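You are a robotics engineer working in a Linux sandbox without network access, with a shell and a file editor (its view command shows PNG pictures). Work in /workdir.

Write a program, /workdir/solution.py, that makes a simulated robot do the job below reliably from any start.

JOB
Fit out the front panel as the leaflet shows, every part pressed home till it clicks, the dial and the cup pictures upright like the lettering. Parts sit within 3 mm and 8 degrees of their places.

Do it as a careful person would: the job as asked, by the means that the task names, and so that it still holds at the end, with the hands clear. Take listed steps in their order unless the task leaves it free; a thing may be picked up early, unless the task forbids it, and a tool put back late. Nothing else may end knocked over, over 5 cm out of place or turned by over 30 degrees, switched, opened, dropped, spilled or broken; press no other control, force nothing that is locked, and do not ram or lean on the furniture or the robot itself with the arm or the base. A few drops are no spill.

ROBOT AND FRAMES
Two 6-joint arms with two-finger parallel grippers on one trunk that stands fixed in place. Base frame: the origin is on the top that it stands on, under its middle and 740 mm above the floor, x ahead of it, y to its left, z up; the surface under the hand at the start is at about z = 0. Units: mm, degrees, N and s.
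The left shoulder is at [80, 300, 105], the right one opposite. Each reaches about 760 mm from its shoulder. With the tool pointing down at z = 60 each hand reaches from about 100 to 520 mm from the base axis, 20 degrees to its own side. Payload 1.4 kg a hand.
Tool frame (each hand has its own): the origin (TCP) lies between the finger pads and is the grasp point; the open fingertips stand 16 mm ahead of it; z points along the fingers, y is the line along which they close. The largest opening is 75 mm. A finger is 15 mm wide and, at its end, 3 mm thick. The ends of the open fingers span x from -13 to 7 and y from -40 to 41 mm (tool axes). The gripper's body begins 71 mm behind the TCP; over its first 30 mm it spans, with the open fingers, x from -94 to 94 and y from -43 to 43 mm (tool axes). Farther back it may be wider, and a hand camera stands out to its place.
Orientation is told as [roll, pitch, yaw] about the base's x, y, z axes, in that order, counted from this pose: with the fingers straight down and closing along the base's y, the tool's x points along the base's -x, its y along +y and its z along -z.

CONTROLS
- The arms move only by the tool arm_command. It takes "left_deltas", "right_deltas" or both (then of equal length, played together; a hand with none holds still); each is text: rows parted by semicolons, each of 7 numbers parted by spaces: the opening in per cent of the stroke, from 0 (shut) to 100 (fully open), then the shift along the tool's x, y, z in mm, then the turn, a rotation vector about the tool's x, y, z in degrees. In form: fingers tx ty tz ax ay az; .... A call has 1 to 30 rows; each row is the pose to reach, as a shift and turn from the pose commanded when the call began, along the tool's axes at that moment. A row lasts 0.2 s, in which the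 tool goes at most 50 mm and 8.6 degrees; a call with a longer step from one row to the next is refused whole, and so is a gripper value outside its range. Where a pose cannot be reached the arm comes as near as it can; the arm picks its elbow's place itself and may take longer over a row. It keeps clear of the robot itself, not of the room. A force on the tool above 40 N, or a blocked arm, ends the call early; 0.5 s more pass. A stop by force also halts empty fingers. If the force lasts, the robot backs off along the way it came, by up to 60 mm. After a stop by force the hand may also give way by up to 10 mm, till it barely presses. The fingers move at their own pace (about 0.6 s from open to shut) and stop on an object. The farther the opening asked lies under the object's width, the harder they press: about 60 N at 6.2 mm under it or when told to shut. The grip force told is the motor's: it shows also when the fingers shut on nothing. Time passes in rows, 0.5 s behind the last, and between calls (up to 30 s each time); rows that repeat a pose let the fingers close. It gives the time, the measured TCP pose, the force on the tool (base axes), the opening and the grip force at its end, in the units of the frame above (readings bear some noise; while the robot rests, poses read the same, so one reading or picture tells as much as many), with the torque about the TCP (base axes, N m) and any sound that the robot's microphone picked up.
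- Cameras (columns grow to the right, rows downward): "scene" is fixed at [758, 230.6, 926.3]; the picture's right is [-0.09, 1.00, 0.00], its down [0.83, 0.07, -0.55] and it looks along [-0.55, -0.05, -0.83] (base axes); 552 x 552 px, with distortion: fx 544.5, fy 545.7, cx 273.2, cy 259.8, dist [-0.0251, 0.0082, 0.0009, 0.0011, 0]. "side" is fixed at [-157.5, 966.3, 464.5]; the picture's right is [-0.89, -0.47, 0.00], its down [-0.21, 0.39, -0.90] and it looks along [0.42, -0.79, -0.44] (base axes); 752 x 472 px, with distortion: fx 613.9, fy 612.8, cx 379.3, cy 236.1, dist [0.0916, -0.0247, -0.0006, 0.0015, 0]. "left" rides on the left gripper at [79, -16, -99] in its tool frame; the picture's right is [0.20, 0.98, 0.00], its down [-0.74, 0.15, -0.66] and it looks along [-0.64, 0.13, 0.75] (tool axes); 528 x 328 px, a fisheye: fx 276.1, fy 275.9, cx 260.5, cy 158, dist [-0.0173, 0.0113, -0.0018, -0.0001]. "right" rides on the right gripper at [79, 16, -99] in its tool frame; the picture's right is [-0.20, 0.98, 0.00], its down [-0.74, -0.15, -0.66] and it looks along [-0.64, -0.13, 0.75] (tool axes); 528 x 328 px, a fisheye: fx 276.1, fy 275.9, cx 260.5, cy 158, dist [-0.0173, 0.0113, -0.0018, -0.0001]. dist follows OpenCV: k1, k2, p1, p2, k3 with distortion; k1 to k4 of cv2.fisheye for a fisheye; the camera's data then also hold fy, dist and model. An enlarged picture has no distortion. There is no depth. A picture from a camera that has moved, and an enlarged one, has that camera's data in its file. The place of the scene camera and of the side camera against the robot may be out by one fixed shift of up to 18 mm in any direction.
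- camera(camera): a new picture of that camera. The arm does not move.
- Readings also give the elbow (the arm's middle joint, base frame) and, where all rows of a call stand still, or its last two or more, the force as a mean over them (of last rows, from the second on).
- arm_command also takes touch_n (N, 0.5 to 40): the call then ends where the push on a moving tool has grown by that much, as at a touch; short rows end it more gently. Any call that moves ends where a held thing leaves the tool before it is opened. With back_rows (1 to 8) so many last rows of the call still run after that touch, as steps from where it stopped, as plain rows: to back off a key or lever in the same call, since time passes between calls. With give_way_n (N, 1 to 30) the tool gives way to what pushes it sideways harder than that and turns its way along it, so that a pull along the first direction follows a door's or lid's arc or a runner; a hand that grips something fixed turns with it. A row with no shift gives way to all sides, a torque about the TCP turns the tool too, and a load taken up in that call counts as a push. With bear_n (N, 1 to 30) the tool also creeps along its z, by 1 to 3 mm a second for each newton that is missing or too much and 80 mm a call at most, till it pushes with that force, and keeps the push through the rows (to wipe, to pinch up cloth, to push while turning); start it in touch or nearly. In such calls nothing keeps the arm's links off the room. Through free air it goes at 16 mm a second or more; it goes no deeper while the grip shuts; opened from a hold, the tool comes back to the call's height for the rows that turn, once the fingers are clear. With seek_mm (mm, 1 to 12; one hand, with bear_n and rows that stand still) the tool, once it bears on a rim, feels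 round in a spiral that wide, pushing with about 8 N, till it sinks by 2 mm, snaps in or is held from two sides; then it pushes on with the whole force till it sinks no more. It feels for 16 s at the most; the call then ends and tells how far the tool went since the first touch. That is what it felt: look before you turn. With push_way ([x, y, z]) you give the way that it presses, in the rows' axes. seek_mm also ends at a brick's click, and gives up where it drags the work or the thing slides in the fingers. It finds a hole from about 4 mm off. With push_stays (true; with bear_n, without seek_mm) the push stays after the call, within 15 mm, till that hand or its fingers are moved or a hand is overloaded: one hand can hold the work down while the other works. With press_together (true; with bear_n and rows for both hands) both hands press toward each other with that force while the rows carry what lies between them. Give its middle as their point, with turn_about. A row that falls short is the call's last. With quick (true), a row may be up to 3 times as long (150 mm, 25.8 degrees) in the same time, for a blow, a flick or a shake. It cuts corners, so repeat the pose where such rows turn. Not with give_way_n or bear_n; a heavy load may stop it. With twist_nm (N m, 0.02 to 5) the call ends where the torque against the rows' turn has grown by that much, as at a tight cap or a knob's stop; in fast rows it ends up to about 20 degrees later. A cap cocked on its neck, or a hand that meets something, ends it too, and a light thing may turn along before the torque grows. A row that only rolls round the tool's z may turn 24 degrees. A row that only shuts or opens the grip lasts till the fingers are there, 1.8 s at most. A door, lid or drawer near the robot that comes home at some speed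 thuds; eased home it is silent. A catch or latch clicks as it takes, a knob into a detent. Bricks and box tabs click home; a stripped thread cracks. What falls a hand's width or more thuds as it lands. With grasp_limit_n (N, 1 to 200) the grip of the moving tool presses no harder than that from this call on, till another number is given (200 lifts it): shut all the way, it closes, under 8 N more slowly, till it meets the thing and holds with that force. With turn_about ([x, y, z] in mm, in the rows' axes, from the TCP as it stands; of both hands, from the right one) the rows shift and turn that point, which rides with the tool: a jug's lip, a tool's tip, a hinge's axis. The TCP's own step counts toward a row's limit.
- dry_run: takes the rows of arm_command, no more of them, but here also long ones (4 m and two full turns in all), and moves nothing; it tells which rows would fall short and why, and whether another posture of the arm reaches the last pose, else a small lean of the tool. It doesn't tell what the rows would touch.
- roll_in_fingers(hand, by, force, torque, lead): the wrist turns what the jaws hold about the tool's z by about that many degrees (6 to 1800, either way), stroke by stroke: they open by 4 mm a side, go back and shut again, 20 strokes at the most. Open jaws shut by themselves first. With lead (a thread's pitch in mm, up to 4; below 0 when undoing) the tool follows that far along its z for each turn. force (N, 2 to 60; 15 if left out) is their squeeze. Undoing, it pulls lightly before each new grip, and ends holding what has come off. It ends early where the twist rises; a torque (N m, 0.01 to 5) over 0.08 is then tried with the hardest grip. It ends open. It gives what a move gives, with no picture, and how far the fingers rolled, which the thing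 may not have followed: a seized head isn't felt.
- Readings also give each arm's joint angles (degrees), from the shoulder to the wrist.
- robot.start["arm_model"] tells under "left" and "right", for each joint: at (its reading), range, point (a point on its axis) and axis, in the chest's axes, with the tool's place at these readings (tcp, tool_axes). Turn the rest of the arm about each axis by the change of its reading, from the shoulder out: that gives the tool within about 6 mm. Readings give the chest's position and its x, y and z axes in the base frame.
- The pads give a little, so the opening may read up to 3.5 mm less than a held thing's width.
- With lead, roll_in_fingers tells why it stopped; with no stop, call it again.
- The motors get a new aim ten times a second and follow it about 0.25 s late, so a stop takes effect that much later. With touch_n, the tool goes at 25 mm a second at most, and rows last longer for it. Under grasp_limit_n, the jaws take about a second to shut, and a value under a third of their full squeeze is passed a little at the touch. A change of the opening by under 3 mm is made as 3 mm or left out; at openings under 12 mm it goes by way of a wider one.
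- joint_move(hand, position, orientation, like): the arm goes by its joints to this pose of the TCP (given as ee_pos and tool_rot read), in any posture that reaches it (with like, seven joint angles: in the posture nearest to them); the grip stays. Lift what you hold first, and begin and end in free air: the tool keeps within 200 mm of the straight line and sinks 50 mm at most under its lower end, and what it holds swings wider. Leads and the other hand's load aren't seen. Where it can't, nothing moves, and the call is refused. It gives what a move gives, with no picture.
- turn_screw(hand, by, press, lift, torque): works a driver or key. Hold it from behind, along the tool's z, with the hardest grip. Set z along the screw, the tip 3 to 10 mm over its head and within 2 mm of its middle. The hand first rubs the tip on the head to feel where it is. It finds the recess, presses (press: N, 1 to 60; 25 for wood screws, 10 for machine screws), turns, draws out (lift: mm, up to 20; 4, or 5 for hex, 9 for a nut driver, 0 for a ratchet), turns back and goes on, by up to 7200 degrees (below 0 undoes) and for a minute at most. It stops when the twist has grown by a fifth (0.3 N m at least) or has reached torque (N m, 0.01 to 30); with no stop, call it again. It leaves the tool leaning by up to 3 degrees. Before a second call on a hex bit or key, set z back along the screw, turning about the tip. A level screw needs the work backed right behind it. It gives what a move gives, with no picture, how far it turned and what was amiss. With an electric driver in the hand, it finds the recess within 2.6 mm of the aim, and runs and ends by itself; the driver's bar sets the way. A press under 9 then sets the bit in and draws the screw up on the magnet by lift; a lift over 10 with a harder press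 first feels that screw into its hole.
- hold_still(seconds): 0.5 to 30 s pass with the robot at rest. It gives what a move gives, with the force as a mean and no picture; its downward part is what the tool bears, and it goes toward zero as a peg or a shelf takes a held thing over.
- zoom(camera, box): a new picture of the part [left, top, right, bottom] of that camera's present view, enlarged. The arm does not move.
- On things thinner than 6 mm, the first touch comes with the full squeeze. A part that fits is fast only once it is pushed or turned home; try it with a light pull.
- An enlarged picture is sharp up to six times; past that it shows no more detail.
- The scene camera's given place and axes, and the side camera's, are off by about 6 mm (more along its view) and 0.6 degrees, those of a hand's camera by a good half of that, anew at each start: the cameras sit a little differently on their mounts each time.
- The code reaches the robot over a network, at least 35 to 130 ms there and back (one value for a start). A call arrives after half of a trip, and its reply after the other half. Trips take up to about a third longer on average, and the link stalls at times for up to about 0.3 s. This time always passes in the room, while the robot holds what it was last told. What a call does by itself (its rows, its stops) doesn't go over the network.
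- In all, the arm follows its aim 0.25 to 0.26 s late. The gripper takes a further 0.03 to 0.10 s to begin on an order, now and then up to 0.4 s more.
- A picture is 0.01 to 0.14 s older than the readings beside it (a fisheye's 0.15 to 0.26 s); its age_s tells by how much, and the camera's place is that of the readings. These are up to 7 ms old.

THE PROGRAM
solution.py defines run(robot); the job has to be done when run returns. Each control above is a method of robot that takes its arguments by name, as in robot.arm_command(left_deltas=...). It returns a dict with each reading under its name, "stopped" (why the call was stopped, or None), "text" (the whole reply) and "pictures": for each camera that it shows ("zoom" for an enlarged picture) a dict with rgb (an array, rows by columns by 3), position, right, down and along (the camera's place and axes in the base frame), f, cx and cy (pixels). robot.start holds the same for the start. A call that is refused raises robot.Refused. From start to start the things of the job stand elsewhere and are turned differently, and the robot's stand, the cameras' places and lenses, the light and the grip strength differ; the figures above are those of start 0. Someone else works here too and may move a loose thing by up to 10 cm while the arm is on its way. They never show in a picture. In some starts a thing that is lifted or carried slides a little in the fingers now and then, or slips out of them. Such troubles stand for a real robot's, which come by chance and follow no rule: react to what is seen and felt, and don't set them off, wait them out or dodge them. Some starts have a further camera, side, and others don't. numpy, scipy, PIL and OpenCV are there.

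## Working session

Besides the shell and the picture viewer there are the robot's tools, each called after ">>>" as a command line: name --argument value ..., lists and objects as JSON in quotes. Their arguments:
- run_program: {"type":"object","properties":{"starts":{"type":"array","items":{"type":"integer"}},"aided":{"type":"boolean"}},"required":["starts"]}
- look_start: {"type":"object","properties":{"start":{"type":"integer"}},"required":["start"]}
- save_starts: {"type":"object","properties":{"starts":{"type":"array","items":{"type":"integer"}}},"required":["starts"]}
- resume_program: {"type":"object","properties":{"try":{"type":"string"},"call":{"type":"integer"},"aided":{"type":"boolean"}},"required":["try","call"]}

Start 0 reads:
t: 0.0
left_ee_pos: [398.4, 294.6, 116.8]
left_tool_rot: [-0.6, 0.1, 0.2]
left_contact_force: [0.5, 0.2, 0.4]
left_moment: [-0.03, -0.02, 0.01]
left_grip_width: 75.0
left_grip_force: 0.1
left_joint angles: [0.5, 24.8, 0.0, 76.2, 79.1, 89.4, 0.7]
left_elbow: [190.9, 299.1, 345.0]
right_ee_pos: [397.7, -294.4, 124.8]
right_tool_rot: [0.7, 0.7, -0.3]
right_contact_force: [1.0, 1.0, -0.8]
right_moment: [0.02, 0.01, 0.03]
right_grip_width: 75.0
right_grip_force: 0.1
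right_joint angles: [0.5, 25.3, 0.0, 73.7, 81.6, 89.3, 0.7]
right_elbow: [192.9, -299.1, 344.1]
chest position: [0.1, 0.0, 105.0]
chest axes: [[1.0, 0.0, 0.0], [0.0, 1.0, 0.0], [0.0, 0.0, 1.0]]
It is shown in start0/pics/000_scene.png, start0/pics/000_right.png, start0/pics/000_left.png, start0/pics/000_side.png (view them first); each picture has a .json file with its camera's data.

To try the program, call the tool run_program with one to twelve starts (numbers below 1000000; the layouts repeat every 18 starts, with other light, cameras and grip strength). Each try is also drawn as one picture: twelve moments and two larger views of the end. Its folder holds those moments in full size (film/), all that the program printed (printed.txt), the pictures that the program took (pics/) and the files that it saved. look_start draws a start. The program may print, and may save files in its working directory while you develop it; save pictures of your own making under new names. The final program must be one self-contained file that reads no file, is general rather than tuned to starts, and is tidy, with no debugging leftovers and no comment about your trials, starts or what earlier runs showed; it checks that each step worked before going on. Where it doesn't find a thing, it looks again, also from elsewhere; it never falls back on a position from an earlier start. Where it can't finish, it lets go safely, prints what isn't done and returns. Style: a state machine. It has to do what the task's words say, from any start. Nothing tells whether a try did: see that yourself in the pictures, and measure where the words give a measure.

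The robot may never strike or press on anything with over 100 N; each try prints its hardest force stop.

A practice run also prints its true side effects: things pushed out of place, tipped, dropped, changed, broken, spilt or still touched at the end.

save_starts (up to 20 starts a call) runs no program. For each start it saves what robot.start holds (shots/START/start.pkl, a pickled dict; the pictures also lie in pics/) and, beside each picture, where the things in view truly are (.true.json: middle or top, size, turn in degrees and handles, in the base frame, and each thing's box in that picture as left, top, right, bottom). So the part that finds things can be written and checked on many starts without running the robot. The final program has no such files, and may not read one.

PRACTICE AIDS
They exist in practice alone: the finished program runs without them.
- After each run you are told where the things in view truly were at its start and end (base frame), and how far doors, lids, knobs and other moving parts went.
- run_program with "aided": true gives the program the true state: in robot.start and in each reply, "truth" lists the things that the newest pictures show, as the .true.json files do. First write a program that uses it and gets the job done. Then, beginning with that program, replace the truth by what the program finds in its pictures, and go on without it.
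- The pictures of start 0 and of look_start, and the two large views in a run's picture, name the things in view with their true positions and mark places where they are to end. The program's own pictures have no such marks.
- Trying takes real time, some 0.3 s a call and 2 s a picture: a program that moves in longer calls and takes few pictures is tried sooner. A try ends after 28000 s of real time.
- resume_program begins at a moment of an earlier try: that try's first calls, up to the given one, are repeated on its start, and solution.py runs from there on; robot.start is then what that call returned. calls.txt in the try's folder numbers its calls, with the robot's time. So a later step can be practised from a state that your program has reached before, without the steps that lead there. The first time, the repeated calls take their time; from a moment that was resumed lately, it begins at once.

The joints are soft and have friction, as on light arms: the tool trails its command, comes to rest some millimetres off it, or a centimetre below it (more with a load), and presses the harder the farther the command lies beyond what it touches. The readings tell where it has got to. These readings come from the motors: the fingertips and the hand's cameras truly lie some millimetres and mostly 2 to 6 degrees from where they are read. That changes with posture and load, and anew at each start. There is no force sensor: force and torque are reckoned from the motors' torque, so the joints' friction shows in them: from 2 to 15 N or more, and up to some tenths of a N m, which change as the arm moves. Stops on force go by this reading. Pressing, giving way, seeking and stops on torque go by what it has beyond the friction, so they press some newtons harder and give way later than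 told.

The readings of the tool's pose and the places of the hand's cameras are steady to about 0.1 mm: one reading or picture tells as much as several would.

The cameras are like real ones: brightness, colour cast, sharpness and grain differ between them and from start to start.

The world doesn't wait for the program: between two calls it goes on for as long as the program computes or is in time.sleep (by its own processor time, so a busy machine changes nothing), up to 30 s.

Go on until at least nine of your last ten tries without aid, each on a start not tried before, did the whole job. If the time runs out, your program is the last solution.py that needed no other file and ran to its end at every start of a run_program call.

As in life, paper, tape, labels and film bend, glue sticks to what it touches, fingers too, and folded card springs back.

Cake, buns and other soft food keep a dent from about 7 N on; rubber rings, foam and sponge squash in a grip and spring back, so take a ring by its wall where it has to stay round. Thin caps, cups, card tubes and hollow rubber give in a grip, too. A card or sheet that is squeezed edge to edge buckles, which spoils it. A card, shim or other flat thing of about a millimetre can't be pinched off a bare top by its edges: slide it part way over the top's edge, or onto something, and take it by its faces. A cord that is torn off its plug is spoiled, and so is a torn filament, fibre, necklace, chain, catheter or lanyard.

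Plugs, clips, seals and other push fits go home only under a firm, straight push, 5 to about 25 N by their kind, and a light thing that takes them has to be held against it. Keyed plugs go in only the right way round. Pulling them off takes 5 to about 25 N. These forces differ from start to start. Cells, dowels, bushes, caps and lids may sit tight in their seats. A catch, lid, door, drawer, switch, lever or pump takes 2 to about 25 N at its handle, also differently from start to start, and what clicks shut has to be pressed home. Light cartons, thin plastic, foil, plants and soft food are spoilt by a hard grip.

```bash
cd /workdir; ls -laR . | head -60; cat start0/pics/*.json; python3 -c "import cv2, scipy, numpy; print(cv2.__version__, scipy.__version__, numpy.__version__)"; nproc; free -g
```

```text
.:
total 16
drwxr-xr-x  4 agent agent 4096 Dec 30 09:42 .
drwxr-xr-x 22 root  root  4096 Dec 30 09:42 ..
drwxr-xr-x  2 agent agent 4096 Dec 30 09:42 pics
drwxr-xr-x  3 agent agent 4096 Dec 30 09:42 start0

./pics:
total 8
drwxr-xr-x 2 agent agent 4096 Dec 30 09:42 .
drwxr-xr-x 4 agent agent 4096 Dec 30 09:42 ..

./start0:
total 12
drwxr-xr-x 3 agent agent 4096 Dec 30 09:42 .
drwxr-xr-x 4 agent agent 4096 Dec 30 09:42 ..
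drwxr-xr-x 2 agent agent 4096 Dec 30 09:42 pics

./start0/pics:
total 1400
drwxr-xr-x 2 agent agent   4096 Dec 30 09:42 .
drwxr-xr-x 3 agent agent   4096 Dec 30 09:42 ..
-rw-r--r-- 1 agent agent    273 Jan  1  1970 000_left.json
-rw-r--r-- 1 agent agent 254022 Jan  1  1970 000_left.png
-rw-r--r-- 1 agent agent    274 Jan  1  1970 000_right.json
-rw-r--r-- 1 agent agent 220853 Jan  1  1970 000_right.png
-rw-r--r-- 1 agent agent    271 Jan  1  1970 000_scene.json
-rw-r--r-- 1 agent agent 425408 Jan  1  1970 000_scene.png
-rw-r--r-- 1 agent agent    275 Jan  1  1970 000_side.json
-rw-r--r-- 1 agent agent 501330 Jan  1  1970 000_side.png
{"position": [318.1, 277.6, 217.0], "right": [-0.2062, 0.9784, -0.0099], "down": [0.7391, 0.1625, 0.6537], "along": [0.6412, 0.1275, -0.7567], "f": 276.1, "cx": 260.5, "cy": 158.0, "fy": 275.9, "dist": [-0.0173, 0.0113, -0.0018, -0.0001], "model": "fisheye", "age_s": 0.21}{"position": [319.6, -279.0, 225.6], "right": [0.2068, 0.9783, 0.0098], "down": [0.7461, -0.1643, 0.6453], "along": [0.6329, -0.1262, -0.7639], "f": 276.1, "cx": 260.5, "cy": 158.0, "fy": 275.9, "dist": [-0.0173, 0.0113, -0.0018, -0.0001], "model": "fisheye", "age_s": 0.26}{"position": [758.0, 230.6, 926.3], "right": [-0.0863, 0.9963, 0.0], "down": [0.8313, 0.072, -0.5511], "along": [-0.5491, -0.0476, -0.8344], "f": 544.5, "cx": 273.2, "cy": 259.8, "fy": 545.7, "dist": [-0.0251, 0.0082, 0.0009, 0.0011, 0], "model": "radial", "age_s": 0.02}{"position": [-157.5, 966.3, 464.5], "right": [-0.885, -0.4656, 0.0], "down": [-0.2069, 0.3932, -0.8959], "along": [0.4171, -0.7928, -0.4443], "f": 613.9, "cx": 379.3, "cy": 236.1, "fy": 612.8, "dist": [0.0916, -0.0247, -0.0006, 0.0015, 0], "model": "radial", "age_s": 0.015}4.12.0 1.16.1 2.3.5
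2
               total        used        free      shared  buff/cache   available
Mem:               3           0           3           0           0           3
Swap:              0           0           0
```

View /workdir/start0/pics/000_scene.png

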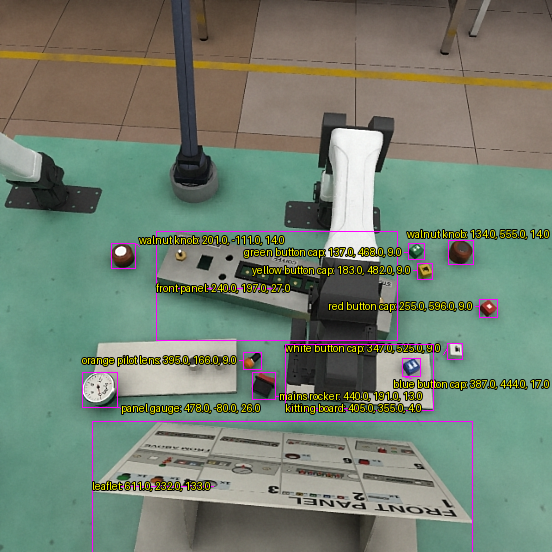

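View /workdir/start0/pics/000_right.png

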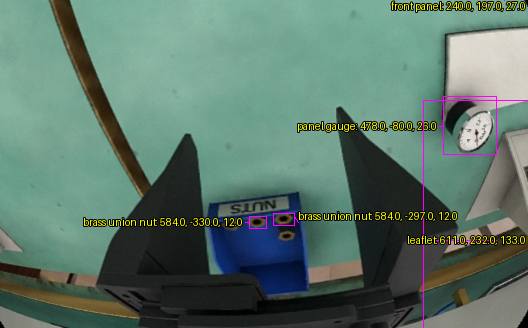

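View /workdir/start0/pics/000_left.png

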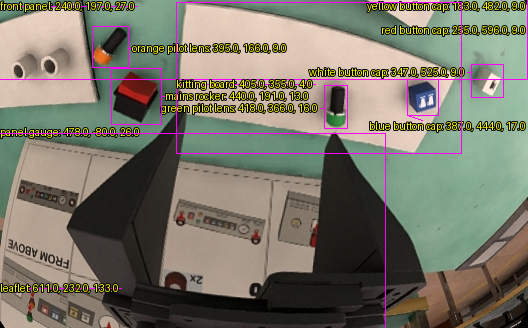

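View /workdir/start0/pics/000_side.png

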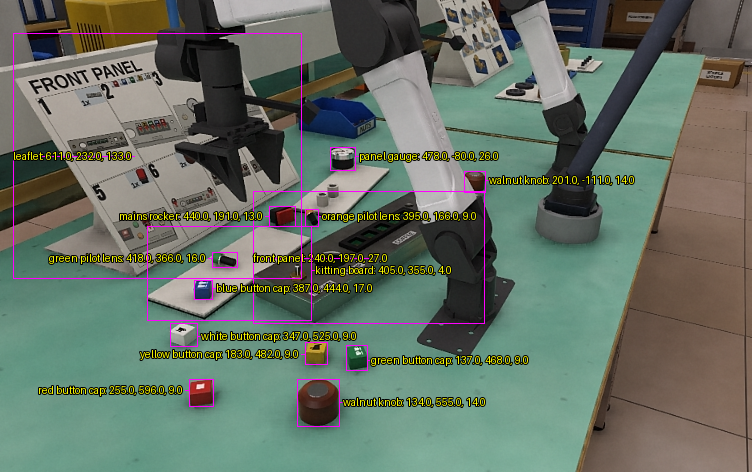

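>>> save_starts --starts '[0,1,2,3,4,5,6,7,8,9,10,11,12,13,14,15,16,17]'

```text
shots/0: start.pkl, pics/000_scene.true.json, pics/000_right.true.json, pics/000_left.true.json, pics/000_side.true.json
shots/1: start.pkl, pics/000_scene.true.json, pics/000_right.true.json, pics/000_left.true.json, pics/000_side.true.json
shots/2: start.pkl, pics/000_scene.true.json, pics/000_right.true.json, pics/000_left.true.json, pics/000_side.true.json
shots/3: start.pkl, pics/000_scene.true.json, pics/000_right.true.json, pics/000_left.true.json, pics/000_side.true.json
shots/4: start.pkl, pics/000_scene.true.json, pics/000_right.true.json, pics/000_left.true.json, pics/000_side.true.json
shots/5: start.pkl, pics/000_scene.true.json, pics/000_right.true.json, pics/000_left.true.json, pics/000_side.true.json
shots/6: start.pkl, pics/000_scene.true.json, pics/000_right.true.json, pics/000_left.true.json, pics/000_side.true.json
shots/7: start.pkl, pics/000_scene.true.json, pics/000_right.true.json, pics/000_left.true.json, pics/000_side.true.json
shots/8: start.pkl, pics/000_scene.true.json, pics/000_right.true.json, pics/000_left.true.json, pics/000_side.true.json
shots/9: start.pkl, pics/000_scene.true.json, pics/000_right.true.json, pics/000_left.true.json, pics/000_side.true.json
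shots/10: start.pkl, pics/000_scene.true.json, pics/000_right.true.json, pics/000_left.true.json, pics/000_side.true.json
shots/11: start.pkl, pics/000_scene.true.json, pics/000_right.true.json, pics/000_left.true.json, pics/000_side.true.json
shots/12: start.pkl, pics/000_scene.true.json, pics/000_right.true.json, pics/000_left.true.json, pics/000_side.true.json
shots/13: start.pkl, pics/000_scene.true.json, pics/000_right.true.json, pics/000_left.true.json, pics/000_side.true.json
shots/14: start.pkl, pics/000_scene.true.json, pics/000_right.true.json, pics/000_left.true.json, pics/000_side.true.json
shots/15: start.pkl, pics/000_scene.true.json, pics/000_right.true.json, pics/000_left.true.json, pics/000_side.true.json
shots/16: start.pkl, pics/000_scene.true.json, pics/000_right.true.json, pics/000_left.true.json, pics/000_side.true.json
shots/17: start.pkl, pics/000_scene.true.json, pics/000_right.true.json, pics/000_left.true.json, pics/000_side.true.json
```

```bash
cd /workdir; ls -R shots | head -40
```

```text
shots:
0
1
10
11
12
13
14
15
16
17
2
3
4
5
6
7
8
9

shots/0:
pics
start.pkl

shots/0/pics:
000_left.json
000_left.png
000_left.true.json
000_right.json
000_right.png
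000_right.true.json
000_scene.json
000_scene.png
000_scene.true.json
000_side.json
000_side.png
000_side.true.json

shots/1:
pics
```

```bash
cd /workdir; cat shots/0/pics/000_scene.true.json; echo; python3 -c "
import pickle
d=pickle.load(open('shots/0/start.pkl','rb'))
for k,v in d.items():
    if k=='pictures':
        for c,p in v.items(): print(c,{a:(b if a!='rgb' else b.shape) for a,b in p.items()})
    else: print(k,repr(v))
"
```

```text
{"time_s": 0.0, "things": [{"name": "front panel", "centre": [240.0, 197.0, 27.0], "size": [440.0, 110.0, 54.0], "yaw": -100.0, "tilt": 0, "foot_top_z": [0.0, 54.0], "box": [156, 231, 397, 340]}, {"name": "white button cap", "centre": [347.0, 525.0, 9.0], "size": [22.0, 20.0, 17.0], "yaw": -179.0, "tilt": 0, "foot_top_z": [0.0, 17.0], "box": [447, 343, 462, 359]}, {"name": "yellow button cap", "centre": [183.0, 482.0, 9.0], "size": [22.0, 20.0, 17.0], "yaw": 22.0, "tilt": 0, "foot_top_z": [0.0, 17.0], "box": [417, 263, 432, 279]}, {"name": "green button cap", "centre": [137.0, 468.0, 9.0], "size": [22.0, 20.0, 17.0], "yaw": -48.0, "tilt": 0, "foot_top_z": [0.0, 17.0], "box": [408, 243, 424, 259]}, {"name": "blue button cap", "centre": [387.0, 444.0, 17.0], "size": [22.0, 20.0, 17.0], "yaw": -58.0, "tilt": 0, "foot_top_z": [8.0, 25.0], "box": [402, 358, 420, 376]}, {"name": "red button cap", "centre": [255.0, 596.0, 9.0], "size": [22.0, 20.0, 17.0], "yaw": -142.0, "tilt": 0, "foot_top_z": [0.0, 17.0], "box": [479, 299, 497, 317]}, {"name": "panel gauge", "centre": [478.0, -80.0, 26.0], "size": [54.0, 54.0, 35.0], "yaw": 160.0, "tilt": 0, "foot_top_z": [8.0, 43.0], "box": [82, 372, 117, 407]}, {"name": "green pilot lens", "centre": [418.0, 366.0, 16.0], "size": [18.0, 18.0, 34.0], "yaw": -168.0, "tilt": 81, "foot_top_z": [5.0, 28.0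]}, {"name": "orange pilot lens", "centre": [395.0, 166.0, 9.0], "size": [18.0, 18.0, 34.0], "yaw": -135.0, "tilt": 81, "foot_top_z": [-6.0, 23.0], "box": [243, 352, 261, 369]}, {"name": "mains rocker", "centre": [440.0, 191.0, 13.0], "size": [27.0, 35.0, 33.0], "yaw": -20.0, "tilt": 82, "foot_top_z": [-3.0, 29.0], "box": [252, 372, 275, 399]}, {"name": "walnut knob", "centre": [134.0, 555.0, 14.0], "size": [42.0, 42.0, 28.0], "yaw": 31.0, "tilt": 0, "foot_top_z": [0.0, 28.0], "box": [448, 240, 473, 264]}, {"name": "walnut knob", "centre": [201.0, -111.0, 14.0], "size": [42.0, 42.0, 28.0], "yaw": 123.0, "tilt": 0, "foot_top_z": [0.0, 28.0], "box": [111, 243, 135, 268]}, {"name": "kitting board", "centre": [405.0, 355.0, 4.0], "size": [250.0, 100.0, 8.0], "yaw": -90.0, "tilt": 0, "foot_top_z": [0.0, 8.0], "box": [285, 344, 433, 410]}, {"name": "leaflet", "centre": [611.0, 232.0, 133.0], "size": [420.0, 193.0, 265.0], "yaw": -89.0, "tilt": 0, "foot_top_z": [0.0, 265.0], "box": [92, 421, 472, 555]}, {"name": "brass union nut", "centre": [584.0, -297.0, 12.0], "size": [23.0, 20.0, 15.0], "yaw": -91.0, "tilt": 0, "foot_top_z": [4.0, 19.0]}, {"name": "brass union nut", "centre": [584.0, -330.0, 12.0], "size": [23.0, 20.0, 15.0], "yaw": -15.0, "tilt": 0, "foot_top_z": [4.0, 19.0]}]}
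stopped None
text 't: 0.0\nleft_ee_pos: [398.4, 294.6, 116.8]\nleft_tool_rot: [-0.6, 0.1, 0.2]\nleft_contact_force: [0.5, 0.2, 0.4]\nleft_moment: [-0.03, -0.02, 0.01]\nleft_grip_width: 75.0\nleft_grip_force: 0.1\nleft_joint angles: [0.5, 24.8, 0.0, 76.2, 79.1, 89.4, 0.7]\nleft_elbow: [190.9, 299.1, 345.0]\nright_ee_pos: [397.7, -294.4, 124.8]\nright_tool_rot: [0.7, 0.7, -0.3]\nright_contact_force: [1.0, 1.0, -0.8]\nright_moment: [0.02, 0.01, 0.03]\nright_grip_width: 75.0\nright_grip_force: 0.1\nright_joint angles: [0.5, 25.3, 0.0, 73.7, 81.6, 89.3, 0.7]\nright_elbow: [192.9, -299.1, 344.1]\nchest position: [0.1, 0.0, 105.0]\nchest axes: [[1.0, 0.0, 0.0], [0.0, 1.0, 0.0], [0.0, 0.0, 1.0]]'
t 0.0
left_ee_pos [398.4, 294.6, 116.8]
left_tool_rot [-0.6, 0.1, 0.2]
left_contact_force [0.5, 0.2, 0.4]
left_moment [-0.03, -0.02, 0.01]
left_grip_width 75.0
left_grip_force 0.1
left_joint angles [0.5, 24.8, 0.0, 76.2, 79.1, 89.4, 0.7]
left_elbow [190.9, 299.1, 345.0]
right_ee_pos [397.7, -294.4, 124.8]
right_tool_rot [0.7, 0.7, -0.3]
right_contact_force [1.0, 1.0, -0.8]
right_moment [0.02, 0.01, 0.03]
right_grip_width 75.0
right_grip_force 0.1
right_joint angles [0.5, 25.3, 0.0, 73.7, 81.6, 89.3, 0.7]
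right_elbow [192.9, -299.1, 344.1]
chest position [0.1, 0.0, 105.0]
chest axes [[1.0, 0.0, 0.0], [0.0, 1.0, 0.0], [0.0, 0.0, 1.0]]
scene {'position': array([758. , 230.6, 926.3]), 'right': array([-0.0863,  0.9963,  0.    ]), 'down': array([ 0.8313,  0.072 , -0.5511]), 'along': array([-0.5491, -0.0476, -0.8344]), 'f': 544.5, 'cx': 273.2, 'cy': 259.8, 'fy': 545.7, 'dist': array([-0.0251,  0.0082,  0.0009,  0.0011,  0.    ]), 'model': 'radial', 'age_s': 0.02, 'rgb': (552, 552, 3)}
right {'position': array([ 319.6, -279. ,  225.6]), 'right': array([0.2068, 0.9783, 0.0098]), 'down': array([ 0.7461, -0.1643,  0.6453]), 'along': array([ 0.6329, -0.1262, -0.7639]), 'f': 276.1, 'cx': 260.5, 'cy': 158.0, 'fy': 275.9, 'dist': array([-0.0173,  0.0113, -0.0018, -0.0001]), 'model': 'fisheye', 'age_s': 0.26, 'rgb': (328, 528, 3)}
left {'position': array([318.1, 277.6, 217. ]), 'right': array([-0.2062,  0.9784, -0.0099]), 'down': array([0.7391, 0.1625, 0.6537]), 'along': array([ 0.6412,  0.1275, -0.7567]), 'f': 276.1, 'cx': 260.5, 'cy': 158.0, 'fy': 275.9, 'dist': array([-0.0173,  0.0113, -0.0018, -0.0001]), 'model': 'fisheye', 'age_s': 0.21, 'rgb': (328, 528, 3)}
side {'position': array([-157.5,  966.3,  464.5]), 'right': array([-0.885 , -0.4656,  0.    ]), 'down': array([-0.2069,  0.3932, -0.8959]), 'along': array([ 0.4171, -0.7928, -0.4443]), 'f': 613.9, 'cx': 379.3, 'cy': 236.1, 'fy': 612.8, 'dist': array([ 0.0916, -0.0247, -0.0006,  0.0015,  0.    ]), 'model': 'radial', 'age_s': 0.015, 'rgb': (472, 752, 3)}
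arm_model {'left': {'at': [0.54, 24.75, 0.0, 76.22, 79.08, 89.4, 0.72], 'range': [[-148.0, 173.0], [-88.0, 118.0], [0.0, 0.0], [2.0, 175.0], [-88.0, 88.0], [2.0, 178.0], [-118.0, 118.0]], 'point': [[60.0, 300.0, -40.9], [80.0, 299.8, 0.0], [80.0, 299.8, 0.0], [190.5, 298.7, 239.8], [442.5, 296.3, 252.0], [481.9, 296.0, 178.0], [442.3, 296.0, 142.8]], 'axis': [[0.0, 0.0, -1.0], [0.0095, 1.0, 0.0], [0.0, 0.0, 0.0], [0.0095, 1.0, 0.0], [0.0095, 1.0, 0.0], [1.0, -0.0095, -0.0009], [0.001, 0.0104, 0.9999]], 'slides': [False, False, False, False, False, False, False], 'tcp': [398.2, 294.5, 11.8], 'tool_axes': [[-1.0, -0.003, 0.0011], [-0.003, 0.9999, -0.0104], [-0.001, -0.0104, -0.9999]]}, 'right': {'at': [0.48, 25.34, 0.0, 73.68, 81.64, 89.26, 0.73], 'range': [[-148.0, 173.0], [-88.0, 118.0], [0.0, 0.0], [2.0, 175.0], [-88.0, 88.0], [2.0, 178.0], [-118.0, 118.0]], 'point': [[60.0, -300.0, -40.9], [80.0, -299.8, 0.0], [80.0, -299.8, 0.0], [193.0, -298.9, 238.6], [444.4, -296.8, 259.5], [483.0, -296.5, 185.0], [443.1, -296.3, 150.2]], 'axis': [[0.0, 0.0, 1.0], [-0.0084, 1.0, 0.0], [0.0, 0.0, 0.0], [-0.0084, 1.0, 0.0], [-0.0084, 1.0, 0.0], [-0.9999, -0.0084, 0.0116], [-0.0117, 0.0129, -0.9998]], 'slides': [False, False, False, False, False, False, False], 'tcp': [397.6, -294.5, 19.7], 'tool_axes': [[-0.9999, 0.0044, 0.0118], [0.0045, 0.9999, 0.0128], [-0.0117, 0.0129, -0.9998]]}}
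```

```bash
cd /workdir; python3 -c "
import cv2, numpy as np
ims=[cv2.imread(f'shots/{i}/pics/000_scene.png') for i in range(18)]
print([i.shape for i in ims])
for k in range(3):
    g=np.vstack([np.hstack([cv2.resize(ims[k*6+r*3+c],(640,640),interpolation=cv2.INTER_CUBIC) for c in range(3)]) for r in range(2)])
    cv2.imwrite(f'pics/grid{k}.png',g)
"
```

```text
[(552, 552, 3), (552, 552, 3), (552, 552, 3), (552, 552, 3), (552, 552, 3), (552, 552, 3), (552, 552, 3), (552, 552, 3), (552, 552, 3), (552, 552, 3), (552, 552, 3), (552, 552, 3), (552, 552, 3), (552, 552, 3), (552, 552, 3), (552, 552, 3), (552, 552, 3), (552, 552, 3)]
```

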